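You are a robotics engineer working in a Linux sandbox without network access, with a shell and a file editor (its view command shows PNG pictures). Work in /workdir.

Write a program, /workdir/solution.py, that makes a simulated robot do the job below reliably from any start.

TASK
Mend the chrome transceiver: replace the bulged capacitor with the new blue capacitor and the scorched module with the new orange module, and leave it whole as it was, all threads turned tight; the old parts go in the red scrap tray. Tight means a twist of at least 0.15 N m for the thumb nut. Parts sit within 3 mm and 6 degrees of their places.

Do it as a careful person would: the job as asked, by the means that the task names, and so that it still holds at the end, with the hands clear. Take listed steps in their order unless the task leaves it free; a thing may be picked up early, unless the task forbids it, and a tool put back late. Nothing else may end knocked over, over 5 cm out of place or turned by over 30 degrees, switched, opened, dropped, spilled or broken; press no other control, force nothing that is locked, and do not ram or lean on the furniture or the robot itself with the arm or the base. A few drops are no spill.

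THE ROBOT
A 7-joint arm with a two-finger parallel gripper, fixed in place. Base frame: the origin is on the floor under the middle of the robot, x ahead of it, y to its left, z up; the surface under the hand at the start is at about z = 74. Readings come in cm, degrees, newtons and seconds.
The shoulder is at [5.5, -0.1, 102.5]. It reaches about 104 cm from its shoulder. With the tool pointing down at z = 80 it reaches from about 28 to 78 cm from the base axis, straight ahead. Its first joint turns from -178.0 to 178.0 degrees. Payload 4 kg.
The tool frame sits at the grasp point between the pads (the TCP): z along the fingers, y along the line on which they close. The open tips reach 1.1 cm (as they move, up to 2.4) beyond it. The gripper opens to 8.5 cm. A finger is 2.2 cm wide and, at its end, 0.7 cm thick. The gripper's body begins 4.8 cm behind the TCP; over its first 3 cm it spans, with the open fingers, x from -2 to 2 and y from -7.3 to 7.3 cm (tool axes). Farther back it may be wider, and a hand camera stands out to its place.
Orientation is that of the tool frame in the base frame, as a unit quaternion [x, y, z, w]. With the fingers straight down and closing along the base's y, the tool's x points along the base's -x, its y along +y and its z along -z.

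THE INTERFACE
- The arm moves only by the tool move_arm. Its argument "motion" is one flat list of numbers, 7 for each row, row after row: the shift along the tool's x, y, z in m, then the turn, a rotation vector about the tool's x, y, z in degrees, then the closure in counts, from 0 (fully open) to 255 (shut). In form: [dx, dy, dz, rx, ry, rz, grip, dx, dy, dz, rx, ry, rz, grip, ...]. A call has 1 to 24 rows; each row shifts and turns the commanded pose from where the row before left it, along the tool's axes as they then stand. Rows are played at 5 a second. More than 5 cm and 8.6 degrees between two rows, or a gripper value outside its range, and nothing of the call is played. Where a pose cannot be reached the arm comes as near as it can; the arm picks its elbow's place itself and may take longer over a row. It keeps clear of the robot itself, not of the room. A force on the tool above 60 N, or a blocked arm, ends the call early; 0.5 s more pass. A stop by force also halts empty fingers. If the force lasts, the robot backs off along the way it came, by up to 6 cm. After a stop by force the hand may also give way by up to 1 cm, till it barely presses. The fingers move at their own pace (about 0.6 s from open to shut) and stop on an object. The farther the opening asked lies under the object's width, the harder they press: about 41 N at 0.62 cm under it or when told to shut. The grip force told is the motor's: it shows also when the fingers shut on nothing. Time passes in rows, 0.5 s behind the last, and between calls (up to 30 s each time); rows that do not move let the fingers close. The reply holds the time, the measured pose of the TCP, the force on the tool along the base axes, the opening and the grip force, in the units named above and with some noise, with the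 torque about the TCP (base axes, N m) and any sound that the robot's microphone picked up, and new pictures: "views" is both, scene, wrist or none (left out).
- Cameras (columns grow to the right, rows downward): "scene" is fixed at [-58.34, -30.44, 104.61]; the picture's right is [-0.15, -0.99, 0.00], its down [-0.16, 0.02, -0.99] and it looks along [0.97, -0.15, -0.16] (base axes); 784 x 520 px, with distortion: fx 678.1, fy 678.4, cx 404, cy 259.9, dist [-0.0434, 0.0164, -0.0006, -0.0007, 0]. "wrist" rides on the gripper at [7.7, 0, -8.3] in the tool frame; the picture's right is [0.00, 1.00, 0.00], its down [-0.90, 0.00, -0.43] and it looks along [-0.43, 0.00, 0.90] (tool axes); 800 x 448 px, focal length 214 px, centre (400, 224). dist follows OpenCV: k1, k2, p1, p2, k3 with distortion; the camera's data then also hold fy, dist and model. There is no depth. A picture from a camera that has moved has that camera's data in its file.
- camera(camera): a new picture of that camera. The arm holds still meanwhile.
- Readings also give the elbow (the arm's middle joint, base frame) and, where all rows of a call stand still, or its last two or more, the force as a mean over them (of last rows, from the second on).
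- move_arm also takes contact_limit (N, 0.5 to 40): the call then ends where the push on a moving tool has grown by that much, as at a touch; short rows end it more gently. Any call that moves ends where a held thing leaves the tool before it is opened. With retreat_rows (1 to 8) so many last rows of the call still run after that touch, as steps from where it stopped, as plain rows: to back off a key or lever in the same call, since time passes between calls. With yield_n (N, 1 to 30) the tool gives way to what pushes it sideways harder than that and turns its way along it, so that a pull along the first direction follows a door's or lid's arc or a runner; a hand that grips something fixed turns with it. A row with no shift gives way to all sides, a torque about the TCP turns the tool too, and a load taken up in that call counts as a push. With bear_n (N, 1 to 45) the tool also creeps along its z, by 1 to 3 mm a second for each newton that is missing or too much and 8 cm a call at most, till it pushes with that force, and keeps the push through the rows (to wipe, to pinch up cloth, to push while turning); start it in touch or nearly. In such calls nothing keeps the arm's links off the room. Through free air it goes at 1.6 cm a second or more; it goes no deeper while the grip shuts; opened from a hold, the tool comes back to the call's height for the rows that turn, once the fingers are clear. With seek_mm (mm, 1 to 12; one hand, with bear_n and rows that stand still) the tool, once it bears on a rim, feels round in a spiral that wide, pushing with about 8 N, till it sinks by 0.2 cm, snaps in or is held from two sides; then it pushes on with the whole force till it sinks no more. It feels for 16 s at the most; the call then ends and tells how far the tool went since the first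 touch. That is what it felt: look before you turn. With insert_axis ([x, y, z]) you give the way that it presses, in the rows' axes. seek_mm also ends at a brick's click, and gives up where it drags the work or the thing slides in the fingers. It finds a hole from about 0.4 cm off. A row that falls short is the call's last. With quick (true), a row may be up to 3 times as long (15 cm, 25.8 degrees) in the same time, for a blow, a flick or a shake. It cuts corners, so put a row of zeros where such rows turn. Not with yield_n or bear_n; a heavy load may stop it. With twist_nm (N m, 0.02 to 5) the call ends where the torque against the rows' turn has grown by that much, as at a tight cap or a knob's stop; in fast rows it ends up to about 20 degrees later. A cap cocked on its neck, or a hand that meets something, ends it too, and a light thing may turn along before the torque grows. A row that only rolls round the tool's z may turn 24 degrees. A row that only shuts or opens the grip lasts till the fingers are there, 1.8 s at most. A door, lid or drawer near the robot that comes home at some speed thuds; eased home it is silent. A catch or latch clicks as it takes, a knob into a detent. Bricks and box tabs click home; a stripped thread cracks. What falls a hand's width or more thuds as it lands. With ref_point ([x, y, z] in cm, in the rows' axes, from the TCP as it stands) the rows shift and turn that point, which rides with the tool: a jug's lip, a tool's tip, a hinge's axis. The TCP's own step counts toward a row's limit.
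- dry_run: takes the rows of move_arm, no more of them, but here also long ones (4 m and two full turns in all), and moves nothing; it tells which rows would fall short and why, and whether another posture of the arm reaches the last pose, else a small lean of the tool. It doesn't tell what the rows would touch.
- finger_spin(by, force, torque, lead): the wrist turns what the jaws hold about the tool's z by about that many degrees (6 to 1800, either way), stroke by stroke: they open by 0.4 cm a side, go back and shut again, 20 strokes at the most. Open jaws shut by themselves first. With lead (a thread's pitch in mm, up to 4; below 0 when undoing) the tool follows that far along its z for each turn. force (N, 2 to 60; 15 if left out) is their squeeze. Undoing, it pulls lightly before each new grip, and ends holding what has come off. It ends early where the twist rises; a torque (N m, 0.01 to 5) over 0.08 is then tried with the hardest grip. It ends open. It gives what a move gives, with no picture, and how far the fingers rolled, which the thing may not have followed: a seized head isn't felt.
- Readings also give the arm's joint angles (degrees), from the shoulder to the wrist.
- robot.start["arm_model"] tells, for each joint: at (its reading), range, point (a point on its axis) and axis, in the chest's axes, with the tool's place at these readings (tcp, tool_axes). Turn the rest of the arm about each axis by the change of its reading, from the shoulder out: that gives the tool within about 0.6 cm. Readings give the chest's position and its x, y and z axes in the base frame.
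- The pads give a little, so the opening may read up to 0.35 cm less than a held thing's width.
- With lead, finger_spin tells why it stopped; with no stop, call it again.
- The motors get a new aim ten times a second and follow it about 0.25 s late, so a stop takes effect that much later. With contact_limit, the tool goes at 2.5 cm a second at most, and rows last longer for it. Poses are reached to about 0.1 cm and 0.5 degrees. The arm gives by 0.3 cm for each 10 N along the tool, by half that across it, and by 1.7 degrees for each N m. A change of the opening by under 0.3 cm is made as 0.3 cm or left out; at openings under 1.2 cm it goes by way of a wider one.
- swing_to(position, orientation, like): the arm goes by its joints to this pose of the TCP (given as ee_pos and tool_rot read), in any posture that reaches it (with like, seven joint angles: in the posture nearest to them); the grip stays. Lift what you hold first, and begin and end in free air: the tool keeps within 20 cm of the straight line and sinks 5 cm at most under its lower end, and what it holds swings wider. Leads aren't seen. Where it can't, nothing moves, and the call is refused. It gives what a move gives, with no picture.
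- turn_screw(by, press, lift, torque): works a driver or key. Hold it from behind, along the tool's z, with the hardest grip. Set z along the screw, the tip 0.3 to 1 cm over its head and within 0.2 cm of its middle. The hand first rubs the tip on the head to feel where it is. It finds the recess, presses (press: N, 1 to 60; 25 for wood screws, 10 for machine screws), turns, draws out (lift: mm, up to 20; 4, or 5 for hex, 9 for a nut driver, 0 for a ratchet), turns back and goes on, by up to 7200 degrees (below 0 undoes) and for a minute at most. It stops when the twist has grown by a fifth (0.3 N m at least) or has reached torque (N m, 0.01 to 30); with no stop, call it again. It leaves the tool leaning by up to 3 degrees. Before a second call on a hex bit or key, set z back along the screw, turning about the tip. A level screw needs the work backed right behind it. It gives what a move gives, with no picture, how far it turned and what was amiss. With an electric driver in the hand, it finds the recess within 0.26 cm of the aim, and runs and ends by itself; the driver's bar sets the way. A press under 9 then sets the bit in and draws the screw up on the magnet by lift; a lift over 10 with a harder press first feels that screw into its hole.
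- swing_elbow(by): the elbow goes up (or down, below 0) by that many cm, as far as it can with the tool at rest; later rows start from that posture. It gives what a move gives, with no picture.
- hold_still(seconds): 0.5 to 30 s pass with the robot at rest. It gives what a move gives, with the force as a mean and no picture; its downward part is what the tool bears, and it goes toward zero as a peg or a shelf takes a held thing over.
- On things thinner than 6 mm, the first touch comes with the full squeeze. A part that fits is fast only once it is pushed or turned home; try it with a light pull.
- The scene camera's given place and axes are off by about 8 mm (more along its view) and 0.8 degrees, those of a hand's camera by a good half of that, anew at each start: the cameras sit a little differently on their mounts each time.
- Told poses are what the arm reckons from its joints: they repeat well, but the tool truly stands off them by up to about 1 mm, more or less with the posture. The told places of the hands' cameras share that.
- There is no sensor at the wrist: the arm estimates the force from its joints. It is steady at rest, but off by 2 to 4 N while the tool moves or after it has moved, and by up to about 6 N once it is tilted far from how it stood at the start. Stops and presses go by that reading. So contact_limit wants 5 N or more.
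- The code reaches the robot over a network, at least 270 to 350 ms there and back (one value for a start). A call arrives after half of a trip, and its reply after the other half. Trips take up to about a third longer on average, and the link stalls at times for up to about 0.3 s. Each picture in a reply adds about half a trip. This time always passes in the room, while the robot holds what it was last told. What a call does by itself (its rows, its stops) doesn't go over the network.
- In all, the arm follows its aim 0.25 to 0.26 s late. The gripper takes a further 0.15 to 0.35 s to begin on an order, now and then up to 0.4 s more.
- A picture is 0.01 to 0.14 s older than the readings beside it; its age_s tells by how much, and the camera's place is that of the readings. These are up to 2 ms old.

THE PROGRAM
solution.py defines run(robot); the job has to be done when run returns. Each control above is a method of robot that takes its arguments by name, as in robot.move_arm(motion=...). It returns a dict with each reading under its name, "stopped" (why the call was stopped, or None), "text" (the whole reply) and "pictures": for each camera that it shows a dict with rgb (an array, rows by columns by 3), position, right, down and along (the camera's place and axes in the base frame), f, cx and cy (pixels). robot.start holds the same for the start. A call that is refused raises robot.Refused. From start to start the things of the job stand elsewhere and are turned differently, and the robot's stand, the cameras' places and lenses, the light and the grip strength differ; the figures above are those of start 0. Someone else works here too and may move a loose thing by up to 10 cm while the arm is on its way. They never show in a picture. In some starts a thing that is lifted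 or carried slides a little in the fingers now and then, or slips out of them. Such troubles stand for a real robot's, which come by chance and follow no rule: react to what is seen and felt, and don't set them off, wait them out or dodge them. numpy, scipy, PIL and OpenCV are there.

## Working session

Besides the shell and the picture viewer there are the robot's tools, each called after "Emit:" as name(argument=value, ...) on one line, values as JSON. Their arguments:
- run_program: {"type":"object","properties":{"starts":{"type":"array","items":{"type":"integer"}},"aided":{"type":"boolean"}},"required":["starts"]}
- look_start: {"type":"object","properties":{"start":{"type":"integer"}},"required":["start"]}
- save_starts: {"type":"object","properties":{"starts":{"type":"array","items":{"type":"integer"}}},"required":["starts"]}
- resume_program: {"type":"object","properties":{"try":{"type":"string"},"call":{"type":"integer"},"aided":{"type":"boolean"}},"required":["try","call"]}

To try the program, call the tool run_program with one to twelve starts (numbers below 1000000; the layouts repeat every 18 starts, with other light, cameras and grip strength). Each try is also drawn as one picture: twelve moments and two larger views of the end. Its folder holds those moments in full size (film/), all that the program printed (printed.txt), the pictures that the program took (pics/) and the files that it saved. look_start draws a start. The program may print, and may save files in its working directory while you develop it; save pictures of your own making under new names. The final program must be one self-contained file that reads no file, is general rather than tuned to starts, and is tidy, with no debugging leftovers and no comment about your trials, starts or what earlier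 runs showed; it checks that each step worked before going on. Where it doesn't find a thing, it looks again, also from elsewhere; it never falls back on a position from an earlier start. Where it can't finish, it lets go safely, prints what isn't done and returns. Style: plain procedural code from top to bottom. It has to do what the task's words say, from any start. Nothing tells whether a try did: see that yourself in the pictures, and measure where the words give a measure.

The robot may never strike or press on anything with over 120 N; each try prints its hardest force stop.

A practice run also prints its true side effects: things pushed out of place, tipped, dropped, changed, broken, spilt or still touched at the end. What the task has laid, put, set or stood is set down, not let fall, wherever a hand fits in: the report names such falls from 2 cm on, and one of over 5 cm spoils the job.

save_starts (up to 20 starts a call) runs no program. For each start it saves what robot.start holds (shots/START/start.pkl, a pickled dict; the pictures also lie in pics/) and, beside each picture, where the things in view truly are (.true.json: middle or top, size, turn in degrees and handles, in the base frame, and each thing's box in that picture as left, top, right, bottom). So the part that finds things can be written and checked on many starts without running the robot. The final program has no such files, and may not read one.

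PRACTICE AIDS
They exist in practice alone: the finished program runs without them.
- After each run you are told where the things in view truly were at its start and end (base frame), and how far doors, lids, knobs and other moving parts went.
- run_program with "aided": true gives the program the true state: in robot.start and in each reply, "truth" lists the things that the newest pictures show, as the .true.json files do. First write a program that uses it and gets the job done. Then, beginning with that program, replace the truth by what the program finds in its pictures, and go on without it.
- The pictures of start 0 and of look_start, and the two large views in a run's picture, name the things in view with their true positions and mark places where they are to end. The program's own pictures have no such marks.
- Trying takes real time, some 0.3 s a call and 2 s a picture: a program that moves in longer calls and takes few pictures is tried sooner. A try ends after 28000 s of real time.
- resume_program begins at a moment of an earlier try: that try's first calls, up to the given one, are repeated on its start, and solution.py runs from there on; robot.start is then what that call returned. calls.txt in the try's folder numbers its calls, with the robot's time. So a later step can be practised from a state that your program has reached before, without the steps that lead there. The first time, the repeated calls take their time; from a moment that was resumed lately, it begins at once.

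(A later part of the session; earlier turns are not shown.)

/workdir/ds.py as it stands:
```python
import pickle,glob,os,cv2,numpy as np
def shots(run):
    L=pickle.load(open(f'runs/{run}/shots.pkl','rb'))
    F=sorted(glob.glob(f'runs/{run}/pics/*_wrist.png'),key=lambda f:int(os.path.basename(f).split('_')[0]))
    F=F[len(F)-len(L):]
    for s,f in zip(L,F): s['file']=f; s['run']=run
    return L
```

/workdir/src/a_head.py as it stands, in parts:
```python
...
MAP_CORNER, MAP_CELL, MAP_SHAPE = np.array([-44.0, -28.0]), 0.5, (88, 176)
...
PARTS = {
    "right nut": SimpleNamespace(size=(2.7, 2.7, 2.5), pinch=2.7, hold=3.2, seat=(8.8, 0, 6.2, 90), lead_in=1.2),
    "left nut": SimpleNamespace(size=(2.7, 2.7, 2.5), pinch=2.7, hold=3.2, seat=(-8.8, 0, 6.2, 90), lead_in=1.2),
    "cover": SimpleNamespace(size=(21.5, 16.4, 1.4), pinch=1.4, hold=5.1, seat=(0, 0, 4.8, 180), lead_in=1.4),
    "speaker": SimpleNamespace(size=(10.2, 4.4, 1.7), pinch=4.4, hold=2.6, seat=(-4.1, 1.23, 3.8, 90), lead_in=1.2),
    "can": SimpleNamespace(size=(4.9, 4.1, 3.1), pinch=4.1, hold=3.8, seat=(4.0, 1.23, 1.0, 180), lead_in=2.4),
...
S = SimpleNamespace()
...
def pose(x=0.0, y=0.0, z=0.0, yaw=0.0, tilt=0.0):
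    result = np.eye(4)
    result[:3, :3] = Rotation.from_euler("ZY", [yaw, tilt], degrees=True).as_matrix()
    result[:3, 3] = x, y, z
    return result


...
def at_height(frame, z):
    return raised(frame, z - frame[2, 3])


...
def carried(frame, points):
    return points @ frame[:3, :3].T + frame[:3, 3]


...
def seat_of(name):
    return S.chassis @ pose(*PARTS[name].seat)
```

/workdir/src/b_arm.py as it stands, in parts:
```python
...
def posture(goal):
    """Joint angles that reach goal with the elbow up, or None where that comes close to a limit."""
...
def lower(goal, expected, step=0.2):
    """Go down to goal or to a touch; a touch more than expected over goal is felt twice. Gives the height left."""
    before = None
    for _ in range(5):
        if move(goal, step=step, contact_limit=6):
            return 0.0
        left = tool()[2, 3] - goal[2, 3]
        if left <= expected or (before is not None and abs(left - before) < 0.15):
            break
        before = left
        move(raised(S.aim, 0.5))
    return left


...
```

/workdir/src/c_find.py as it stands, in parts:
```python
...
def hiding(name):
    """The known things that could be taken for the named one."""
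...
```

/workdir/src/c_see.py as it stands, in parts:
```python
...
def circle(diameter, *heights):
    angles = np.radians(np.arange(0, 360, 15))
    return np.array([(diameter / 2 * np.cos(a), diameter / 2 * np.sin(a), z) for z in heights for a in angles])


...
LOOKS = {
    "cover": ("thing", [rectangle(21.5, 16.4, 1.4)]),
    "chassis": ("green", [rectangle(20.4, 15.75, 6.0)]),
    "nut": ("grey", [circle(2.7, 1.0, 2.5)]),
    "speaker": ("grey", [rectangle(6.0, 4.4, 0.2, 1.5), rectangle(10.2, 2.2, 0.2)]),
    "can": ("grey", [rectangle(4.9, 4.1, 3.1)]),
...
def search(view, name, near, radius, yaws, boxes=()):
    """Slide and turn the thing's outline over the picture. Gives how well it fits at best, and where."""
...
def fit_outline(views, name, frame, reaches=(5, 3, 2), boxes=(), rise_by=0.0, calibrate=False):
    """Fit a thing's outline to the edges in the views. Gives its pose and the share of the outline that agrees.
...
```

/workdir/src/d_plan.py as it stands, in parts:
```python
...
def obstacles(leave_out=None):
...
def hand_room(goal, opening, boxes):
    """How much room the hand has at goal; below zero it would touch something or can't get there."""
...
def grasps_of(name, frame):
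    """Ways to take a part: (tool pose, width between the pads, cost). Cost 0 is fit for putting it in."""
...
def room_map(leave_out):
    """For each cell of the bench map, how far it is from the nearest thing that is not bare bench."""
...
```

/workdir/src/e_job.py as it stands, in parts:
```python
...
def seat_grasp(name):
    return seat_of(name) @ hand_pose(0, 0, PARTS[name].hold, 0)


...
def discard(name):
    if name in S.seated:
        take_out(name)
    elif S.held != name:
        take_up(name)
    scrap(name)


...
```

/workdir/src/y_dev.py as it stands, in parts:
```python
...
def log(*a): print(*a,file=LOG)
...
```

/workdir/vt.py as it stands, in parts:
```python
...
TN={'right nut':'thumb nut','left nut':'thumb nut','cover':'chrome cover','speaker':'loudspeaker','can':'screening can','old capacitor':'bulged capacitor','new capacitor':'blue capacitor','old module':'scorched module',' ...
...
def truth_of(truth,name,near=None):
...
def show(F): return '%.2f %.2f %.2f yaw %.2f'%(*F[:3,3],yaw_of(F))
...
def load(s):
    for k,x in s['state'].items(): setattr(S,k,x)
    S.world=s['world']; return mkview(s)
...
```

```bash
cd /workdir; cat > ev.py <<'E'
import sys,re,numpy as np
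for r in sys.argv[1:]:
    print('==',r); t=''
    for l in open(f'runs/{r}/log.txt'):
        m=re.match(r' *(\d+) +([\d.]+) ',l)
        if m: t=m.group(1)
        if 'inhand' in l:
            m=re.search(r'\[(.*)\] tilt (\d+)/(\d+) dyaw (\S+)',l)
            if not m: print(t,l.strip()); continue
            d=np.array(m.group(1).split(),float)
            if np.abs(d).max()>0.22 or abs(int(m.group(2))-int(m.group(3)))>3 or (abs(float(m.group(4)))>2.5 and not('nut' in l or 'capac' in l)): print(t,l.strip())
        elif l.startswith('!!') and not any(k in l for k in('stand_up',)): print(t,l.strip())
        elif l.startswith(('   locate','   chassis')):
            m=re.search(r'moved (\S+) err (\S+) (\S+) (\S+)',l)
            if not m or float(m.group(1))>0.6 or max(abs(float(x)) for x in m.groups()[1:])>0.22: print(t,l.strip())
        elif 'leant' in l or 'thud' in l: print(l.strip()[:200])
E
python ev.py 017_start{1,2,4,6,7,9,10,11,12} | cut -c1-150
```

```text
== 017_start1
37 locate new capacitor 2.16 -15.79 74.90 yaw 178.5 moved 0.4 err -0.38 0.06 0.00 dyaw -0.5 tilt 90/90
45 locate new capacitor 2.13 -15.78 74.90 yaw 178.4 moved 0.0 err -0.41 0.07 0.00 dyaw -0.6 tilt 90/90
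52 inhand lifted new capacitor [-0.43 -0.05  0.16] tilt 89/90 dyaw -3.4 w 1.77
54 inhand hover new capacitor [-0.4  -0.04  0.12] tilt 1/0 dyaw 9.8 w 1.77
98 locate right nut 12.01 -15.00 74.44 yaw 18.3 moved 0.4 err -0.15 0.04 0.49 dyaw -10.7 tilt 0/0
204 inhand lifted old capacitor [-0.25 -0.09  0.08] tilt 0/0 dyaw -0.1 w 1.8
210 inhand hover old capacitor [-0.23 -0.09  0.06] tilt 0/0 dyaw -0.4 w 1.8
268 inhand lifted new module [-0.02  0.07  0.32] tilt 1/0 dyaw -0.1 w 2.01
270 inhand hover new module [-0.05  0.02  0.3 ] tilt 1/0 dyaw -0.2 w 2.01
275 !! plug_in the new module does not snap in
372 !! take_up the cover slipped out of the fingers
397 locate right nut 12.03 -14.99 74.33 yaw 14.7 moved 0.1 err -0.13 0.05 0.38 dyaw -14.3 tilt 0/0
404 inhand lifted right nut [-0.06  0.01  0.34] tilt 0/0 dyaw -44.5 w 2.64
406 inhand hover right nut [-0.1   0.05  0.26] tilt 0/0 dyaw 44.7 w 2.64
432 !! insert the right nut does not go in
== 017_start2
43 locate new capacitor 20.75 -4.71 74.90 yaw -179.3 moved 0.0 err -0.23 0.02 0.00 dyaw -1.3 tilt 90/90
78 !! take_up the fingers did not get the new capacitor
87 locate new capacitor -9.81 -14.24 74.90 yaw -165.9 moved 9.6 err -0.21 -0.03 -0.00 dyaw 0.1 tilt 90/90
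422 !! insert the right nut does not go in
469 !! insert the right nut does not go in
516 !! insert the right nut does not go in
== 017_start4
35 locate new capacitor 15.48 -14.03 74.90 yaw -54.3 moved 0.1 err 0.36 -0.31 0.00 dyaw -0.3 tilt 90/90
43 locate new capacitor 15.45 -14.04 74.90 yaw -53.8 moved 0.0 err 0.34 -0.31 0.00 dyaw 0.2 tilt 90/90
50 inhand lifted new capacitor [-0.43 -0.02  0.21] tilt 90/90 dyaw 2.0 w 1.76
52 inhand hover new capacitor [-0.53  0.05  0.16] tilt 2/0 dyaw -6.9 w 1.76
62 chassis 0.43 -0.01 74.00 yaw -0.2 moved 0.05 err 0.24 -0.10 0.00 dyaw -0.2 tilt 0/0
70 chassis 0.46 -0.02 74.00 yaw -0.2 moved 0.03 err 0.27 -0.10 0.00 dyaw -0.2 tilt 0/0
78 chassis 0.47 -0.05 74.00 yaw -0.2 moved 0.03 err 0.28 -0.14 0.00 dyaw -0.2 tilt 0/0
86 inhand lifted right nut [-0.11  0.23 -0.06] tilt 0/0 dyaw 1.7 w 2.73
96 locate right nut 3.28 -15.00 74.35 yaw 171.6 moved 0.4 err 0.26 -0.09 0.40 dyaw 23.6 tilt 0/0
98 chassis 0.49 -0.02 74.00 yaw -0.1 moved 0.03 err 0.29 -0.10 0.00 dyaw -0.1 tilt 0/0
106 chassis 0.46 0.00 74.00 yaw -0.2 moved 0.03 err 0.27 -0.08 0.00 dyaw -0.2 tilt 0/0
114 chassis 0.44 0.01 74.00 yaw -0.2 moved 0.02 err 0.25 -0.08 0.00 dyaw -0.2 tilt 0/0
122 inhand lifted left nut [-0.01  0.23 -0.14] tilt 0/0 dyaw 0.7 w 2.73
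132 locate left nut 11.07 -15.03 74.41 yaw -13.0 moved 0.4 err 0.20 -0.05 0.46 dyaw -42.0 tilt 0/0
134 chassis 0.46 -0.01 74.00 yaw -0.2 moved 0.03 err 0.27 -0.10 0.00 dyaw -0.2 tilt 0/0
142 inhand lifted cover [ 0.27 -0.06 -0.02] tilt 0/0 dyaw -0.3 w 1.4
144 inhand hover cover [ 0.25 -0.07 -0.  ] tilt 0/0 dyaw 0.1 w 1.4
152 locate cover -25.76 -2.94 74.00 yaw -179.9 moved 0.2 err 0.28 0.01 0.00 dyaw 0.1 tilt 0/0
154 chassis 0.47 -0.00 74.00 yaw -0.1 moved 0.01 err 0.27 -0.09 0.00 dyaw -0.1 tilt 0/0
172 locate speaker -11.85 -15.02 74.00 yaw 0.1 moved 0.2 err 0.26 -0.11 0.05 dyaw 0.1 tilt 0/0
174 chassis 0.44 -0.00 74.00 yaw -0.2 moved 0.02 err 0.25 -0.09 0.00 dyaw -0.2 tilt 0/0
182 inhand lifted can [0.25 0.06 0.03] tilt 0/0 dyaw -0.2 w 4.13
194 chassis 0.44 -0.03 74.00 yaw -0.2 moved 0.03 err 0.24 -0.12 0.00 dyaw -0.2 tilt 0/0
214 chassis 0.44 -0.02 74.00 yaw -0.2 moved 0.01 err 0.24 -0.11 0.00 dyaw -0.2 tilt 0/0
234 chassis 0.45 -0.00 74.00 yaw -0.1 moved 0.02 err 0.25 -0.09 0.00 dyaw -0.1 tilt 0/0
242 inhand lifted old module [0.23 0.03 0.01] tilt 0/0 dyaw -0.1 w 2.0
254 chassis 0.43 -0.03 74.00 yaw -0.2 moved 0.03 err 0.23 -0.12 0.00 dyaw -0.2 tilt 0/0
258 locate new module 29.77 -6.79 74.00 yaw 131.1 moved 0.0 err 0.23 -0.15 0.00 dyaw 0.1 tilt 0/0
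274 chassis 0.43 -0.00 74.00 yaw -0.1 moved 0.03 err 0.24 -0.09 0.00 dyaw -0.1 tilt 0/0
285 inhand lifted can [-0.26 -0.06 -0.04] tilt 0/0 dyaw 0.2 w 4.13
287 inhand hover can [-0.23 -0.06 -0.03] tilt 0/0 dyaw -0.3 w 4.13
293 chassis 0.44 -0.03 74.00 yaw -0.2 moved 0.03 err 0.24 -0.12 0.00 dyaw -0.2 tilt 0/0
297 locate speaker -11.85 -15.01 74.00 yaw -0.2 moved 0.0 err 0.26 -0.10 0.05 dyaw -0.2 tilt 0/0
312 chassis 0.45 -0.02 74.00 yaw -0.2 moved 0.02 err 0.25 -0.10 0.00 dyaw -0.2 tilt 0/0
316 locate cover -25.76 -2.93 74.00 yaw -179.9 moved 0.0 err 0.28 0.03 0.00 dyaw 0.1 tilt 0/0
323 inhand lifted cover [ 0.23  0.04 -0.  ] tilt 0/0 dyaw 0.1 w 1.4
331 chassis 0.45 0.03 74.00 yaw -0.2 moved 0.05 err 0.25 -0.05 0.00 dyaw -0.2 tilt 0/0
360 chassis 0.47 0.00 74.00 yaw -0.3 moved 0.04 err 0.27 -0.09 0.00 dyaw -0.3 tilt 0/0
368 chassis 0.44 0.00 74.00 yaw -0.4 moved 0.03 err 0.25 -0.08 0.00 dyaw -0.4 tilt 0/0
376 chassis 0.47 -0.02 74.00 yaw -0.3 moved 0.04 err 0.28 -0.10 0.00 dyaw -0.3 tilt 0/0
384 chassis 0.47 -0.02 74.00 yaw -0.3 moved 0.01 err 0.27 -0.11 0.00 dyaw -0.3 tilt 0/0
388 locate left nut 11.05 -15.03 74.31 yaw -14.0 moved 0.1 err 0.19 -0.05 0.36 dyaw -43.0 tilt 0/0
395 inhand lifted left nut [ 0.09 -0.02  0.33] tilt 0/0 dyaw -28.1 w 2.73
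397 inhand hover left nut [ 0.02 -0.1   0.33] tilt 0/0 dyaw -28.2 w 2.73
423 chassis 0.46 0.02 74.00 yaw -0.4 moved 0.05 err 0.27 -0.06 0.00 dyaw -0.4 tilt 0/0
431 chassis 0.47 0.01 74.00 yaw -0.3 moved 0.01 err 0.27 -0.07 0.00 dyaw -0.3 tilt 0/0
439 chassis 0.46 0.01 74.00 yaw -0.3 moved 0.01 err 0.27 -0.07 0.00 dyaw -0.3 tilt 0/0
447 chassis 0.42 0.02 74.00 yaw -0.3 moved 0.04 err 0.23 -0.06 0.00 dyaw -0.3 tilt 0/0
== 017_start6
35 locate new capacitor 23.63 -9.94 75.46 yaw 168.7 moved 0.9 err -0.17 0.10 0.06 dyaw 0.7 tilt 90/90
81 inhand hover new capacitor [-0.27  0.04  0.13] tilt 0/0 dyaw -26.1 w 1.79
163 chassis 1.14 -0.33 74.00 yaw 0.4 moved 0.03 err 0.23 -0.07 0.00 dyaw 0.4 tilt 0/0
223 chassis 1.14 -0.32 74.00 yaw 0.3 moved 0.01 err 0.23 -0.06 0.00 dyaw 0.3 tilt 0/0
263 chassis 1.15 -0.34 74.00 yaw 0.4 moved 0.03 err 0.24 -0.08 0.00 dyaw 0.4 tilt 0/0
== 017_start7
134 locate left nut 12.02 -13.94 74.52 yaw -14.8 moved 0.5 err 0.01 -0.08 0.57 dyaw -44.8 tilt 0/0
390 locate left nut 12.01 -13.96 74.31 yaw -15.6 moved 0.2 err -0.00 -0.10 0.36 dyaw 44.4 tilt 0/0
397 inhand lifted left nut [ 0.06 -0.02  0.28] tilt 0/0 dyaw 44.3 w 2.63
399 inhand hover left nut [0.01 0.05 0.29] tilt 0/0 dyaw -44.9 w 2.63
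== 017_start9
232 !! plug_in the new capacitor does not snap in
234 inhand hover new capacitor [ 0.14  0.01 -0.05] tilt 11/0 dyaw -29.0 w 1.78
244 locate new capacitor 9.46 -13.50 74.00 yaw 172.6 moved 0.7 err 0.40 0.24 0.00 dyaw -37.4 tilt 25/0
251 inhand lifted new capacitor [-0.29 -0.26  0.12] tilt 19/0 dyaw -37.5 w 1.85
253 inhand hover new capacitor [-0.33 -0.29  0.22] tilt 19/0 dyaw -38.1 w 1.85
258 !! plug_in the new capacitor does not snap in
285 !! plug_in the new capacitor does not snap in
287 inhand hover new capacitor [ 0.1   0.02 -0.11] tilt 14/0 dyaw 33.9 w 1.78
297 locate new capacitor 9.07 -13.12 74.00 yaw -177.8 moved 0.9 err 0.23 0.41 0.00 dyaw 36.2 tilt 25/0
304 inhand lifted new capacitor [-0.4  -0.04  0.11] tilt 24/0 dyaw 20.3 w 1.85
306 inhand hover new capacitor [-0.49 -0.09  0.08] tilt 24/0 dyaw 20.1 w 1.85
311 !! plug_in the new capacitor does not snap in
312 inhand lifted new capacitor [-0.    0.07  0.02] tilt 24/0 dyaw 19.0 w 1.81
314 inhand hover new capacitor [0.01 0.01 0.04] tilt 24/0 dyaw 19.1 w 1.81
324 locate new capacitor 8.35 -13.72 74.00 yaw 160.7 moved 0.7 err -0.64 0.09 0.00 dyaw -0.3 tilt 25/0
331 inhand lifted new capacitor [ 0.    0.33 -0.01] tilt 17/0 dyaw 13.9 w 1.85
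333 inhand hover new capacitor [-0.05  0.35  0.01] tilt 17/0 dyaw 13.8 w 1.85
== 017_start10
52 inhand hover new capacitor [-0.27  0.04 -0.15] tilt 1/0 dyaw 2.9 w 1.78
164 inhand hover speaker [-0.19  0.03  0.38] tilt 0/0 dyaw 0.0 w 4.41
308 inhand hover speaker [ 0.13 -0.17  0.24] tilt 1/0 dyaw -0.2 w 4.41
318 locate cover -24.99 0.99 74.00 yaw 179.5 moved 0.0 err 0.23 0.01 0.00 dyaw -0.5 tilt 0/0
== 017_start11
161 !! free_spot there is no free place for the speaker
161 !! park there is no free place for the speaker
== 017_start12
25 locate tray 18.88 3.06 74.00 yaw 160.9 moved 0.3 err 0.24 -0.02 -0.00 dyaw -0.1 tilt 0/0
100 chassis -0.22 0.93 74.00 yaw 0.0 moved 0.01 err 0.23 -0.04 0.00 dyaw 0.0 tilt 0/0
124 inhand lifted left nut [ 0.04  0.27 -0.13] tilt 0/0 dyaw -0.5 w 2.73
174 locate speaker -15.80 -10.99 74.00 yaw 90.2 moved 0.2 err 0.28 -0.00 0.05 dyaw 0.2 tilt 0/0
208 locate tray 18.88 3.06 74.00 yaw 160.8 moved 0.0 err 0.23 -0.02 -0.00 dyaw -0.2 tilt 0/0
216 chassis -0.22 0.89 74.00 yaw 0.0 moved 0.03 err 0.23 -0.08 0.00 dyaw 0.0 tilt 0/0
248 locate tray 18.89 3.05 74.00 yaw 160.9 moved 0.0 err 0.24 -0.04 -0.00 dyaw -0.1 tilt 0/0
255 !! scrap something is in the way of the old module
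266 !! scrap something is in the way of the old module
270 locate tray 18.91 3.11 74.00 yaw 160.8 moved 0.0 err 0.27 -0.12 -0.00 dyaw -0.2 tilt 0/0
277 !! scrap something is in the way of the old module
281 locate tray 18.90 3.12 74.00 yaw 160.8 moved 0.0 err 0.25 -0.11 -0.00 dyaw -0.2 tilt 0/0
283 inhand hover old module [ 0.1  -0.1  -0.27] tilt 0/0 dyaw -0.2 w 2.0
288 !! scrap something is in the way of the old module
293 locate tray 18.91 3.12 74.00 yaw 160.8 moved 0.0 err 0.26 -0.11 -0.00 dyaw -0.2 tilt 0/0
300 !! scrap something is in the way of the old module
304 locate tray 18.91 3.14 74.00 yaw 160.8 moved 0.0 err 0.26 -0.08 -0.00 dyaw -0.2 tilt 0/0
313 !! scrap something is in the way of the old module
```

```bash
cd /workdir; seg(){ awk -v a=$2 -v b=$3 '/^ *[0-9]+ +[0-9.]+ /{n=$1} n>=a&&n<=b' runs/$1/log.txt | grep -v "^      " | sed "s/ q3=[-0-9]*//; s/{'views': 'wrist'}/pic/; s/contact_limit/cl/" | cut -c1-${4:-170}; }; declare -f seg > seg.sh; echo S1; seg 017_start1 266 296; seg 017_start1 366 380; seg 017_start1 404 420; echo S2; seg 017_start2 392 410; echo S9; seg 017_start9 226 240 260
```

```text
S1
 266  977.5 move_  29.39 -12.90  77.53 y  78 l  0 w2.01 F[-2 -1  2]  
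 267  979.1 move_  29.31 -12.96  88.99 y  78 l  0 w2.01 F[-2 -1  0]  
>> plug_in new module
>> insert new module
 268  980.2 move_  29.31 -12.95  88.95 y  78 l  0 w2.01 F[-2 -1  0] pic 
   inhand lifted new module [-0.02  0.07  0.32] tilt 1/0 dyaw -0.1 w 2.01
 269  984.8 swing   4.36   1.00  89.05 y 180 l  0 w2.01 F[-1 -1  0]  
 270  986.0 move_   4.40   1.01  89.03 y 180 l  0 w2.01 F[-1 -1  0] pic 
   inhand hover new module [-0.05  0.02  0.3 ] tilt 1/0 dyaw -0.2 w 2.01
 271  987.3 move_   4.30   0.96  80.26 y 180 l  0 w2.01 F[ 0 -2  1]  
 272  989.7 move_   4.30   1.03  79.23 y 180 l  0 w2.01 F[-1 -1  1] {'cl': 6} STOP
 273  992.4 move_   4.28   1.05  79.20 y 180 l  1 w2.01 F[-2 -9 22] {'bear_n': 22} 
 274 1009.4 move_   4.37   0.82  79.17 y-176 l  0 w2.01 F[ 0 -3  8] {'bear_n': 22, 'seek_mm': 4}  the tool went since the first touch: [-0.23, 0.09, -0.03]
 275 1010.8 move_   4.41   0.74  88.51 y-176 l  0 w2.01 F[-1  0  0]  
!! plug_in the new module does not snap in
>> park new module
>> free_spot new module
 276 1012.0 move_   4.38   0.74  88.46 y-176 l  0 w2.01 F[-1 -1  0] pic 
   inhand lifted new module [-0.02 -0.01 -0.07] tilt 1/0 dyaw 0.1 w 2.01
 277 1014.4 swing  23.96 -16.00  88.99 y-180 l  0 w2.01 F[-1  0  1]  
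 278 1015.6 move_  23.93 -15.97  88.96 y-180 l  0 w2.01 F[-1  0  1] pic 
   inhand hover new module [ 0.02  0.01 -0.07] tilt 1/0 dyaw 0.2 w 2.01
 279 1017.1 move_  23.92 -15.97  79.33 y-180 l  0 w2.01 F[-1  0  0]  
 280 1020.1 move_  23.90 -16.02  77.83 y-180 l  0 w2.01 F[ 0 -1  1] {'cl': 6} STOP
 281 1021.5 move_  23.90 -16.02  77.83 y-180 l  0 w3.08 F[0 0 0]  
 282 1022.9 move_  23.96 -15.98  89.02 y-180 l  0 w3.08 F[-2 -1  0]  
 283 1030.0 swing   0.32  -7.06  92.93 y  90 l  6 w3.08 F[0 0 0]  
 284 1031.2 move_   0.33  -7.06  92.94 y  90 l  6 w3.08 F[0 0 0] pic 
   chassis 0.32 -0.25 74.00 yaw -0.1 moved 0.05 err -0.11 0.08 0.00 dyaw -0.1 tilt 0/0
>> take_up new module
 285 1034.5 swing  19.02 -22.78  89.03 y  90 l  6 w3.08 F[-2  0  1]  
 286 1035.7 move_  19.02 -22.78  89.03 y  90 l  6 w3.08 F[-1  0  1] pic 
 287 1037.8 swing  28.94 -22.71  89.05 y  90 l  6 w3.08 F[-1  0  0]  
 288 1038.9 move_  28.90 -22.70  89.07 y  90 l  6 w3.08 F[-1  0  0] pic 
   locate new module 23.86 -15.89 74.00 yaw 180.0 moved 0.2 err -0.11 0.07 0.00 dyaw -0.0 tilt 0/0
 289 1040.8 move_  28.90 -22.70  89.06 y  90 l  6 w3.08 F[-1  0  0]  
 290 1047.2 swing  23.81 -15.88  89.03 y   0 l  0 w3.08 F[-2 -1 -1]  
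 291 1048.4 move_  23.86 -15.87  81.03 y   0 l  0 w3.08 F[-2 -1  1]  
 292 1050.9 move_  23.81 -15.86  77.46 y   0 l  0 w3.08 F[-1 -1  1] {'cl': 6} 
 293 1052.5 move_  23.82 -15.87  77.46 y   0 l  0 w2.01 F[-1 -1  1]  
 294 1053.9 move_  23.85 -15.92  89.03 y   0 l  0 w2.01 F[ 0 -2  0]  
>> plug_in new module
>> insert new module
 295 1055.0 move_  23.86 -15.91  89.02 y   0 l  0 w2.01 F[ 0 -2  0] pic 
   inhand lifted new module [0.07 0.03 0.06] tilt 1/0 dyaw -0.0 w 2.01
 296 1057.7 swing   4.22   0.99  88.97 y   0 l  0 w2.01 F[-1  0  0]  
 366 1198.8 move_ -21.03  -6.62  94.96 y  90 l  6 w5.41 F[-1 -1  1] pic 
   locate cover -26.00 0.18 74.00 yaw 179.8 moved 0.0 err -0.12 0.09 0.00 dyaw -0.2 tilt 0/0
 367 1201.0 move_ -21.02  -6.63  94.96 y  90 l  6 w2.60 F[-1 -1  1]  
 368 1206.5 swing -25.98   0.18  88.99 y 180 l  0 w2.60 F[-1 -1  2]  
 369 1207.8 move_ -25.95   0.18  82.63 y 180 l  0 w2.60 F[-1  0  0]  
 370 1210.4 move_ -26.00   0.18  79.07 y 180 l  0 w2.60 F[-1 -1  2] {'cl': 6} 
 371 1212.0 move_ -25.99   0.18  79.08 y 180 l  0 w1.39 F[-2 -1  1]  
 372 1213.4 move_ -25.96   0.18  88.99 y 180 l  0 w0.00 F[-2 -1  1]  STOP
!! take_up the cover slipped out of the fingers
 373 1217.5 swing   0.34  -7.04  92.99 y  90 l  6 w0.00 F[-1 -1  1]  
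 374 1218.7 move_   0.32  -7.03  92.96 y  90 l  6 w0.00 F[-1 -1  1] pic 
   chassis 0.36 -0.28 74.00 yaw 0.0 moved 0.04 err -0.06 0.05 0.00 dyaw 0.0 tilt 0/0
>> take_up cover
 375 1222.1 swing -30.99  -6.60  94.96 y  90 l  6 w0.00 F[0 0 1]  
 376 1223.2 move_ -30.98  -6.59  94.97 y  90 l  6 w0.00 F[0 0 1] pic 
 377 1225.2 swing -20.94  -7.01  94.91 y  90 l  6 w0.00 F[-2 -1  1]  
 378 1226.3 move_ -20.95  -7.00  94.94 y  90 l  6 w0.00 F[-2 -1  1] pic 
   locate cover -26.14 -0.06 74.00 yaw -180.0 moved 0.3 err -0.12 0.13 0.00 dyaw 0.0 tilt 0/0
 379 1228.4 move_ -20.96  -7.01  94.94 y  90 l  6 w2.60 F[-2 -1  1]  
 380 1234.0 swing -26.12  -0.08  88.96 y-180 l  0 w2.60 F[ 0 -1 -1]  
 404 1278.3 move_  12.02 -15.01  88.99 y  74 l  0 w2.64 F[-2  0  1] pic 
   inhand lifted right nut [-0.06  0.01  0.34] tilt 0/0 dyaw -44.5 w 2.64
 405 1280.7 swing   9.12  -0.26  88.99 y  90 l  0 w2.64 F[-1 -1  1]  
 406 1281.8 move_   9.14  -0.27  89.01 y  90 l  0 w2.64 F[0 0 2] pic 
   inhand hover right nut [-0.1   0.05  0.26] tilt 0/0 dyaw 44.7 w 2.64
 407 1283.0 move_   9.03  -0.05  85.53 y  90 l  0 w2.64 F[-1 -1  0]  
 408 1285.0 move_   9.05  -0.09  84.91 y  90 l  0 w2.64 F[-1 -1  2] {'cl': 6} STOP
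 409 1286.0 move_   9.08  -0.09  85.34 y  90 l  0 w2.64 F[-1 -1  0]  
 410 1287.6 move_   9.03  -0.15  84.91 y  90 l  0 w2.64 F[0 0 1] {'cl': 6} STOP
 411 1288.6 move_   9.11  -0.07  85.47 y  90 l  0 w2.64 F[-2  0  0]  
 412 1289.5 move_   9.08   0.06  85.44 y  90 l  0 w2.64 F[-1 -1  0]  
 413 1291.5 move_   9.10   0.08  84.90 y  90 l  0 w2.64 F[-1 -1  1] {'cl': 6} STOP
 414 1292.4 move_   9.11   0.06  85.38 y  90 l  0 w2.64 F[-1 -1  1]  
 415 1294.4 move_   9.10   0.08  84.88 y  90 l  0 w2.64 F[ 0 -1  1] {'cl': 6} STOP
 416 1295.4 move_   9.08   0.06  85.45 y  90 l  0 w2.64 F[-1  0  1]  
 417 1296.3 move_   9.10  -0.23  85.46 y  90 l  0 w2.64 F[-1 -1  1]  
 418 1298.6 move_   9.13  -0.26  84.77 y  90 l  0 w2.64 F[-1 -1  1] {'cl': 6} STOP
 419 1299.5 move_   9.13  -0.21  85.26 y  90 l  0 w2.64 F[-1 -1  0]  
 420 1301.5 move_   9.16  -0.26  84.76 y  90 l  0 w2.64 F[-1 -2  1] {'cl': 6} STOP
S2
 392 1261.9 move_  -9.94 -15.01  77.20 y  92 l  0 w2.68 F[ 1  0 -1]  
 393 1263.5 move_  -9.92 -15.06  89.00 y  92 l  0 w2.68 F[ 1  2 -2]  
>> insert right nut
 394 1264.7 move_  -9.99 -15.06  88.98 y  92 l  0 w2.68 F[ 1  2 -2] pic 
   inhand lifted right nut [-0.09 -0.01  0.03] tilt 0/0 dyaw -18.1 w 2.68
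 395 1268.0 swing   8.36   0.28  88.96 y  91 l  0 w2.68 F[ 0  1 -2]  
 396 1269.3 move_   8.32   0.28  89.01 y  91 l  0 w2.68 F[ 0  1 -2] pic 
   inhand hover right nut [-0.09 -0.   -0.04] tilt 1/0 dyaw -17.4 w 2.68
 397 1271.2 move_   8.29   0.39  85.27 y  91 l  0 w2.68 F[ 1  1 -2]  
 398 1273.4 move_   8.30   0.40  84.56 y  91 l  0 w2.68 F[-1  0 -1] {'cl': 6} STOP
 399 1275.2 move_   8.37   0.33  84.94 y  91 l  0 w2.68 F[ 0  1 -3]  
 400 1277.0 move_   8.34   0.33  84.56 y  91 l  0 w2.68 F[ 0 -2 -2] {'cl': 6} STOP
 401 1278.0 move_   8.36   0.29  85.17 y  91 l  0 w2.68 F[ 1  0 -2]  
 402 1279.1 move_   8.34   0.44  85.24 y  91 l  0 w2.68 F[ 2  0 -3]  
 403 1281.1 move_   8.34   0.49  84.60 y  91 l  0 w2.68 F[2 0 0] {'cl': 6} STOP
 404 1282.2 move_   8.33   0.46  85.11 y  91 l  0 w2.68 F[ 1  1 -2]  
 405 1284.2 move_   8.34   0.51  84.61 y  91 l  0 w2.68 F[1 0 0] {'cl': 6} STOP
 406 1285.3 move_   8.32   0.45  85.21 y  91 l  0 w2.68 F[ 1  1 -2]  
 407 1286.3 move_   8.33   0.21  85.15 y  91 l  0 w2.68 F[ 1  0 -2]  
 408 1288.6 move_   8.24   0.25  84.42 y  91 l  0 w2.68 F[ 0  0 -2] {'cl': 6} STOP
 409 1289.6 move_   8.38   0.17  85.02 y  91 l  0 w2.68 F[ 1  0 -1]  
 410 1291.7 move_   8.23   0.19  84.44 y  91 l  0 w2.68 F[ 0 -1  0] {'cl': 6} STOP
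S9
 226  900.2 swing  -3.76   1.43  88.99 y-178 l  0 w1.81 F[2 1 1]  
 227  901.6 move_  -3.73   1.43  89.02 y-178 l  0 w1.81 F[2 1 0] pic 
   inhand hover new capacitor [ 0.06 -0.04 -0.07] tilt 1/0 dyaw -26.1 w 1.81
 228  903.2 move_  -3.77   1.45  79.98 y-178 l  0 w1.81 F[2 0 1]  
 229  905.5 move_  -3.75   1.50  79.16 y-178 l  0 w1.81 F[3 1 1] {'cl': 6} STOP
 230  908.4 move_  -3.48   1.54  78.95 y-178 l  0 w1.81 F[ 5 -5 21] {'bear_n': 22} 
 231  925.5 move_  -3.26   1.35  78.75 y-178 l  2 w1.78 F[-4  2  8] {'bear_n': 22, 'seek_mm': 4}  the tool went since the first touch: [-0.27, -0.02, -0.19]
 232  927.1 move_  -2.76   1.21  88.31 y-179 l  1 w1.78 F[2 1 0]  
!! plug_in the new capacitor does not snap in
>> park new capacitor
>> free_spot new capacitor
 233  929.6 swing   9.01 -13.96  89.08 y 180 l  0 w1.78 F[1 0 0]  
 234  930.9 move_   8.99 -13.96  89.04 y 180 l  0 w1.78 F[1 0 0] pic 
   inhand hover new capacitor [ 0.14  0.01 -0.05] tilt 11/0 dyaw -29.0 w 1.78
 235  932.6 move_   8.98 -14.06  79.18 y 180 l  0 w1.78 F[ 1  1 -1]  
 236  935.7 move_   9.02 -14.00  77.65 y 180 l  0 w1.78 F[1 1 0] {'cl': 6} STOP
 237  937.2 move_   9.02 -14.00  77.64 y 180 l  0 w2.85 F[ 1  2 -1]  
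 238  938.6 move_   8.98 -13.98  88.99 y 180 l  0 w2.85 F[ 0  1 -1]  
 239  944.6 swing   0.37  -6.41  92.98 y  90 l  6 w2.85 F[ 1  1 -2]  
 240  945.9 move_   0.40  -6.42  92.97 y  90 l  6 w2.85 F[ 1  1 -2] pic 
   chassis 0.42 0.36 74.00 yaw 2.1 moved 0.01 err -0.15 -0.11 0.00 dyaw 0.1 tilt 0/0
>> take_up new capacitor
```

```bash
cd /workdir; cat > ins.py <<'E'
from vt import *
import sys,re
out=[]
for r in sys.argv[2:]:
    L=shots(r); rows={}
    for l in open(f'runs/{r}/log.txt'):
        m=re.match(r' *(\d+) +[\d.]+ (\S+) +(\S+) +(\S+) +(\S+) y',l)
        if m: rows[int(m.group(1))]=(np.array(m.groups()[2:],float),l)
    ch=None
    for s in L:
        for t in s['truth'] or []:
            if t['name']=='transceiver chassis': ch=pose(*t['centre'][:2],74,t['yaw'])@pose(0,0.71)
        if 'insert' not in s['tag'] or 'see_in_hand' not in s['tag']: continue
        n=s['name']
        if sys.argv[1] not in n: continue
        W=inv(s['world']); bel=s['tool']@s['state']['grasp']
        c=[carried(W,np.array(t['centre'])) for t in s['truth'] if t['name']==TN[n]]
        if not c: continue
        c=min(c,key=lambda c:norm(c-bel[:3,3])); seat=W@ch@pose(*PARTS[n].seat); h=2.2 if n=='cover' else PARTS[n].size[2]/2
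        txt=[]
        for k in range(s['call']+1,s['call']+40):
            if k not in rows: break
            p,l=rows[k]
            if 'swing' in l or p[2]>88: break
            if 'STOP' in l or 'bear' in l:
                d=c+p-s['tool'][:3,3]-seat[:3,3]-(0,0,h); txt.append('%s(%.2f %.2f|%.2f)%s'%('S' if 'seek' in l else 'B' if 'bear' in l else '',*d,'snap' if 'snap' in l else ''))
        print(r[-7:],n[:9],*txt[:int(10)])
E
R="017_start1 017_start2 017_start4 017_start6 017_start7 017_start9 017_start10 017_start12"; for n in "new cap" "new mod" nut can speaker cover; do python ins.py "$n" $R; done
```

```text
_start1 new capac (0.00 0.05|0.38) B(0.02 0.03|0.34) S(0.07 -0.13|-0.04)snap
_start2 new capac (0.11 0.01|0.39) B(0.07 -0.06|-0.21)snap
_start4 new capac (0.05 -0.00|0.24) B(0.12 -0.01|-0.04)snap
_start6 new capac (0.11 -0.08|0.29) B(0.09 -0.11|-0.06)snap
_start7 new capac (0.02 -0.12|0.33) B(0.11 -0.04|-0.04)snap
_start9 new capac (-0.22 -0.11|0.54) B(0.05 -0.07|0.33) S(0.27 -0.26|0.13)
_start9 new capac (-0.09 -0.04|0.23) B(-0.02 -0.08|-0.01) S(0.23 -0.38|0.04)
_start9 new capac (-0.21 -0.05|0.49) B(0.12 -0.02|0.21) S(0.30 -0.30|-0.06)
_start9 new capac (-0.10 -0.07|0.02) B(-0.10 -0.07|-0.02) S(-0.13 -0.17|0.01)
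_start9 new capac (-0.11 -0.12|0.44) B(0.19 0.06|0.25) S(0.17 -0.01|-0.08)snap
start10 new capac (0.05 -0.19|0.34) B(0.10 -0.17|-0.02)snap
start12 new capac (0.16 -0.04|0.25) B(0.14 -0.03|-0.12)snap
_start1 new modul (-0.14 0.06|0.40) B(-0.16 0.08|0.37) S(-0.07 -0.15|0.34)
_start1 new modul (0.02 -0.09|0.77) B(0.01 -0.03|0.03)snap
_start2 new modul (-0.00 -0.12|0.42) B(0.02 -0.12|-0.08)snap
_start4 new modul (0.02 -0.07|0.63) B(0.03 -0.04|0.00)snap
_start6 new modul (0.05 -0.03|0.53) B(0.05 -0.03|-0.05)snap
_start7 new modul (-0.02 -0.05|0.72) B(-0.02 -0.04|-0.06)snap
_start9 new modul (-0.07 -0.07|0.59) B(-0.06 -0.06|-0.02)snap
start10 new modul (-0.00 -0.09|0.60) B(-0.00 -0.06|-0.07)snap
_start1 right nut (-0.12 0.18|1.25) (-0.14 0.12|1.25) (-0.07 0.35|1.24) (-0.07 0.35|1.22) (-0.04 0.01|1.11) (-0.01 0.01|1.10) (0.05 0.14|1.16) (0.03 0.11|1.14) (-0.29 0.15|1.21) (-0.26 0.17|1.24)
_start1 right nut (0.03 0.02|0.55)
_start1 left nut (-0.04 0.03|1.04) (-0.03 0.02|1.04) (-0.05 0.16|1.15) (-0.03 0.19|1.18) (-0.02 -0.07|0.60)
_start2 right nut (0.09 0.12|1.20) (0.13 0.05|1.20) (0.13 0.21|1.24) (0.13 0.23|1.25) (0.03 -0.03|1.06) (0.02 -0.09|1.08) (0.28 0.10|1.25) (0.25 0.11|1.23) (-0.05 0.04|0.99) (-0.03 0.03|1.01)
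_start2 right nut (0.14 0.07|1.13) (0.15 0.09|1.13) (0.13 0.17|1.16) (0.17 0.22|1.21) (0.15 0.00|1.11) (0.13 -0.03|1.10) (0.34 0.05|1.22) (0.37 0.05|1.21) (0.03 0.09|1.04) (0.05 0.08|1.05)
_start2 right nut (0.19 0.12|1.22) (0.21 0.10|1.24) (0.17 0.27|1.23) (0.16 0.22|1.22) (0.10 -0.02|1.09) (0.10 -0.02|1.09) (0.30 0.12|1.23) (0.30 0.11|1.23) (-0.03 0.07|1.06) (0.02 0.09|1.10)
_start2 right nut (0.03 0.00|0.94) (0.02 0.02|1.02) (0.05 0.18|1.17) (0.02 0.19|1.15) (0.01 -0.05|0.98) (-0.06 -0.05|0.55)
_start2 left nut (0.05 0.01|1.05) (-0.00 -0.05|0.54)
_start4 right nut (0.10 -0.01|1.07) (0.06 -0.04|1.03) (0.08 0.13|1.09) (0.08 0.06|1.09) (-0.02 -0.06|0.57)
_start4 left nut (0.27 -0.03|1.16) (0.30 -0.04|1.16) (0.32 0.09|1.17) (0.26 0.07|1.17) (0.23 -0.18|1.17) (0.23 -0.17|1.15) (0.40 -0.06|1.15) (0.40 -0.04|1.16) (-0.01 -0.04|0.56)
_start6 right nut (0.04 -0.02|1.03) (0.03 -0.01|0.98) (0.13 0.19|1.20) (0.10 0.16|1.18) (0.03 -0.13|0.58)
_start6 left nut (-0.05 0.03|0.60)
_start7 right nut (0.08 -0.01|1.03) (0.06 -0.00|1.05) (0.08 0.11|1.12) (0.08 0.08|1.12) (0.04 -0.11|0.62)
_start7 left nut (0.03 -0.10|0.64)
_start9 right nut (-0.02 0.01|1.00) (-0.04 0.03|0.99) (-0.09 0.10|1.11) (-0.10 0.12|1.15) (0.01 -0.07|0.63)
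_start9 left nut (-0.06 -0.06|0.58)
start10 right nut (0.12 0.01|1.09) (0.10 -0.03|1.02) (0.09 0.10|1.14) (0.07 0.19|1.20) (0.04 -0.11|0.60)
start10 left nut (-0.01 -0.10|0.62)
_start1 can (-0.04 0.04|0.44) (-0.09 0.04|0.42) (-0.20 0.04|0.45) (-0.22 0.07|0.47) (0.05 0.04|0.44) (0.07 0.10|0.46) (-0.12 0.20|0.49) (-0.12 0.21|0.48) (-0.03 -0.11|0.10)
_start2 can (-0.05 0.01|0.10)
_start4 can (0.04 -0.04|0.13)
_start6 can (0.00 -0.10|0.16)
_start7 can (-0.02 -0.05|0.13)
_start9 can (-0.05 -0.16|0.09)
start10 can (0.00 -0.02|0.33) (0.00 -0.02|0.06)
_start1 speaker (0.09 0.03|-0.01)
_start2 speaker (0.07 -0.05|0.05)
_start4 speaker (0.17 0.01|0.02)
_start6 speaker (0.21 -0.00|0.04)
_start7 speaker (0.03 -0.21|0.04)
_start9 speaker (-0.04 -0.13|0.06)
start10 speaker (0.17 -0.02|-0.01)
_start1 cover (0.07 0.10|-0.03)
_start2 cover (0.10 0.00|-0.03)
_start4 cover (0.07 -0.03|-0.01)
_start6 cover (0.03 -0.02|0.03)
_start7 cover (0.02 0.02|0.04)
_start9 cover (-0.02 -0.12|0.05)
start10 cover (0.08 -0.00|-0.04)
```

```bash
cd /workdir; . seg.sh; head -12 runs/017_start3/log.txt | cut -c1-220; echo S5; seg 017_start5 62 72 330; echo S8; seg 017_start8 48 60 | head -12; grep -h "inhand" runs/017_start10/log.txt | grep speaker; grep -h "inhand.*module" runs/017_start1/log.txt | head -6; grep -h "locate" runs/017_start11/log.txt | cut -c1-60; grep -n "Traceback" -A3 runs/017_start8/log.txt | head -3
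```

```text
   1    1.1 move_  45.15  -8.53 103.80 y 180 l  0 w8.52 F[0 0 0] q3=35 {'views': 'wrist'} 
      search cover 0.49 28.52 -21.66 78.80 yaw 45.0
   2   10.9 swing  45.32  -8.60 105.96 y -12 l  0 w8.52 F[-1 -1  0] q3=0  
   3   12.2 move_  45.31  -8.60 105.95 y -12 l  0 w8.52 F[-2 -1  0] q3=0 {'views': 'wrist'} 
      search cover 0.60 42.75 -50.36 78.80 yaw 45.0
   4   16.9 swing  45.28  -8.60 106.04 y  48 l  0 w8.52 F[1 0 0] q3=-1  
   5   18.2 move_  45.28  -8.60 106.04 y  48 l  0 w8.52 F[1 0 0] q3=-1 {'views': 'wrist'} 
      search cover 0.55 61.71 -52.80 78.80 yaw 130.0
   6   25.9 swing  45.29  -8.61 106.01 y -71 l  0 w8.52 F[0 1 1] q3=1  
   7   27.2 move_  45.29  -8.61 106.01 y -71 l  0 w8.52 F[0 0 1] q3=1 {'views': 'wrist'} 
      search cover 0.42 97.36 8.11 78.80 yaw 135.0
   8   31.9 swing  45.36   7.52 105.97 y  12 l  0 w8.52 F[ 1 -2 -1] q3=-1   the forearm leant on something, up to 53 N hardest press of base, trunk or arm so far: 53 N
S5
  62  144.7 move_   0.58  -6.56  92.97 y  90 l  6 w2.75 F[ 0 -3  0] pic 
   chassis 0.59 0.16 74.00 yaw 3.9 moved 0.02 err 0.13 0.04 -0.00 dyaw -0.1 tilt 0/0
  63  146.6 move_   0.58  -6.56  92.96 y  90 l  6 w4.05 F[ 0 -3  0]  
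!! unscrew a place was out of reach
>> unscrew right nut
  64  147.6 swing   0.58  -6.56  92.96 y  90 l  6 w4.05 F[ 0 -3  0]  
  65  148.7 move_   0.58  -6.56  92.96 y  90 l  6 w4.05 F[ 0 -3  0] pic 
   chassis 0.59 0.15 74.00 yaw 3.9 moved 0.01 err 0.13 0.03 -0.00 dyaw -0.1 tilt 0/0
  66  150.1 move_   0.58  -6.56  92.96 y  90 l  6 w4.05 F[ 0 -3  0]  
  67  152.8 swing   9.42   0.84  89.05 y  94 l  0 w4.05 F[0 0 1]  
  68  153.9 move_   9.37   0.74  86.92 y  94 l  0 w4.05 F[1 0 0]  
  69  156.5 move_   9.38   0.74  83.41 y  94 l  0 w4.05 F[ 0  0 -2] {'cl': 6} 
  70  232.2 finge   9.32   0.74  83.79 y-116 l  0 w4.08 F[ 1 -1 -1] {'force': 20, 'by': -900, 'torque': 1.0, 'lead': -1.0}  fingers rolled: -870.0 strokes: 6
  71  233.3 move_   9.30   0.71  89.02 y-116 l  0 w4.08 F[ 1  1 -1]  
  72  242.1 swing   0.57  -6.63  92.98 y  90 l  6 w4.08 F[ 0  0 -1]  
S8
  48  122.7 move_  27.16  -8.47  80.50 y-136 l 28 w3.04 F[ 1 -2  0]  
  49  125.3 move_  27.13  -8.43  76.92 y-136 l 28 w3.04 F[ 0  0 -1] {'cl': 6} 
  50  126.7 move_  27.12  -8.43  76.90 y-136 l 28 w1.79 F[ 0  0 -1]  
  51  128.2 move_  27.14  -8.51  89.08 y-136 l 28 w1.79 F[ 0  0 -1]  
>> park new capacitor
>> free_spot new capacitor
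  52  129.6 move_  27.13  -8.49  89.06 y-136 l 28 w1.79 F[ 0 -2  0] pic 
   inhand lifted new capacitor [-0.38  0.01  0.16] tilt 90/90 dyaw -2.7 w 1.79
Traceback (most recent call last):
  File "solution.py", line 1163, in run
    try: _run(Spy(robot))
  File "solution.py", line 1078, in run
   inhand lifted speaker [ 0.01 -0.13 -0.04] tilt 0/0 dyaw -0.2 w 4.41
114:Traceback (most recent call last):
115-  File "solution.py", line 1163, in run
116-    try: _run(Spy(robot))
```

```bash
cd /workdir; python - <<'E'
from vt import *
exec(open('src/e_job.py').read())
L=shots('017_start11'); s=L[-1]; load(s); S.bare=np.load('runs/017_start11/bare.npy')
print(S.held,{k:show(v) for k,v in S.place.items()},carried(inv(S.world),S.shoulder))
r=room_map('speaker'); im=cv2.applyColorMap(np.clip(r*50,0,255).astype(np.uint8),cv2.COLORMAP_JET); im[S.bare==0]=0
cv2.imwrite('v/a.png',cv2.resize(im[::-1],None,fx=5,fy=5,interpolation=0))
for x,y in ((-30,-17),(22,-17)):
  for yaw in (0,180):
    f=pose(x,y,74,yaw); print(x,y,yaw,hand_room(f@inv(S.grasp),5.4,obstacles('speaker')),posture(f@inv(S.grasp)) is not None)
# nut model
from scipy.optimize import minimize
for r in ('017_start1','017_start4','017_start7','017_start10'):
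    L=shots(r); N=[s for s in L if 'nut' in s['name'] and s['tag'].startswith('measure')]
    for i in (0,2):
        V=[load(s) for s in N[i:i+2]]; n=N[i]['name']; T,_=truth_of(N[i]['truth'],n,S.place[n]); o=[]
        for lo in (1.0,1.3,1.6,1.9):
            LOOKS['nut']=('grey',[circle(2.7,lo,2.5)]); F,q=fit_outline(V,n,at_height(S.place[n],74),(7,4,2),hiding(n),rise_by=2); o.append('%.1f: z%.2f q%.2f'%(lo,F[2,3]-74,q))
        print(r,*o)
E
```

```text
None {'tray': '21.70 4.59 74.00 yaw -0.06', 'new module': '9.11 -14.80 74.00 yaw 66.70', 'new capacitor': '-8.12 -14.11 74.00 yaw 24.94', 'right nut': '0.03 -15.07 74.00 yaw -173.13', 'left nut': '-16.02 -16.09 74.00 yaw -178.80', 'cover': '-26.04 -3.03 74.00 yaw -179.93'} [  9.94 -61.26 102.49]
-30 -17 0 2.768006344324197 True
-30 -17 180 2.775281426736347 True
22 -17 0 2.6975838358039317 True
22 -17 180 2.706209390528889 True
017_start1 1.0: z0.45 q0.83 1.3: z0.46 q0.96 1.6: z0.45 q0.98 1.9: z0.37 q1.00
017_start1 1.0: z0.18 q0.65 1.3: z0.20 q0.87 1.6: z0.23 q0.90 1.9: z0.19 q0.92
017_start4 1.0: z0.39 q0.73 1.3: z0.32 q0.75 1.6: z0.31 q0.83 1.9: z0.36 q0.90
017_start4 1.0: z0.41 q0.75 1.3: z0.40 q0.79 1.6: z0.37 q0.92 1.9: z0.32 q0.92
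017_start7 1.0: z0.06 q0.67 1.3: z0.11 q0.79 1.6: z0.17 q0.87 1.9: z0.13 q0.90
017_start7 1.0: z0.50 q0.79 1.3: z0.50 q0.94 1.6: z0.43 q0.94 1.9: z0.35 q0.94
017_start10 1.0: z0.06 q0.79 1.3: z0.08 q0.87 1.6: z0.07 q0.96 1.9: z-0.00 q0.90
017_start10 1.0: z0.08 q0.81 1.3: z0.08 q0.79 1.6: z0.08 q0.85 1.9: z0.13 q0.90
```

View /workdir/v/a.png

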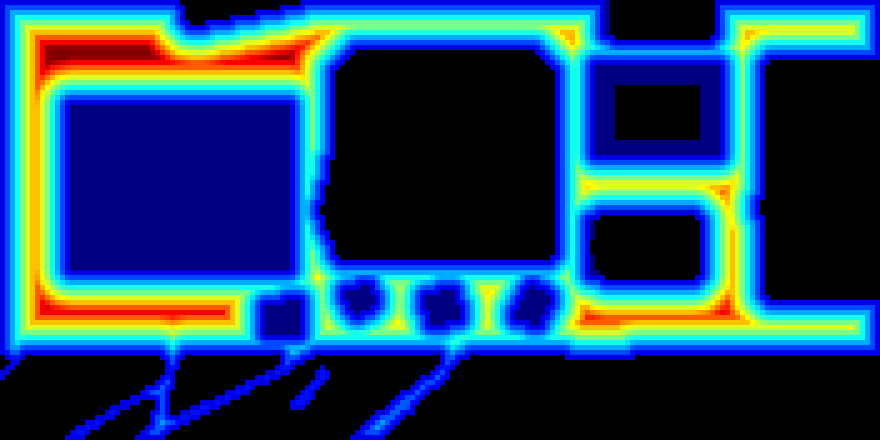

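```bash
cd /workdir; python - <<'E'
from vt import *
exec(open('src/e_job.py').read())
L=shots('017_start11'); s=L[-1]; load(s); S.bare=np.load('runs/017_start11/bare.npy')
print(s['tag'],S.seated,S.kept_free)
S.seated.discard('speaker'); g=inv(seat_grasp('speaker'))@seat_of('speaker'); S.aim=seat_grasp('speaker')
r=room_map('speaker')
for x,y in ((-30,-17),(-30,-16),(22,-17),(22,-16)):
  for yaw in (0,180):
    f=pose(x,y,74,yaw); edge=carried(f,np.array([(a*5.1,b*2.2,0) for a in np.linspace(-1,1,7) for b in np.linspace(-1,1,7)]))
    c=np.round((edge[:,:2]-MAP_CORNER)/MAP_CELL).astype(int)
    print(x,y,yaw,r[c[:,1],c[:,0]].min(),hand_room(f@inv(g),5.4,obstacles('speaker')),[hand_room(a,p+1.2,obstacles('speaker')) for a,p,c in grasps_of('speaker',f) if c==0])
E
```

```text
find_chassis/find_chassis/take_out {'can', 'speaker', 'old module', 'old capacitor'} []
-30 -17 0 1.0 1.710304805653717 [np.float64(1.6103048799641737), np.float64(1.6103048799641737)]
-30 -17 180 1.0 1.710304805653717 [np.float64(1.6103048799641737), np.float64(1.6103048799641737)]
-30 -16 0 2.0 0.7103055487582797 [np.float64(0.6103056230687365), np.float64(0.6103056230687365)]
-30 -16 180 2.0 0.7103055487582797 [np.float64(0.6103056230687365), np.float64(0.6103056230687365)]
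22 -17 0 1.0 1.4496815363372297 [np.float64(1.3496815371072683), np.float64(1.3496815371072683)]
22 -17 180 1.0 1.4496815363372297 [np.float64(1.3496815371072683), np.float64(1.3496815371072683)]
22 -16 0 2.0 0.44968154403761407 [np.float64(0.3496815448076527), np.float64(0.3496815448076527)]
22 -16 180 2.0 0.44968154403761407 [np.float64(0.3496815448076527), np.float64(0.3496815448076527)]
```

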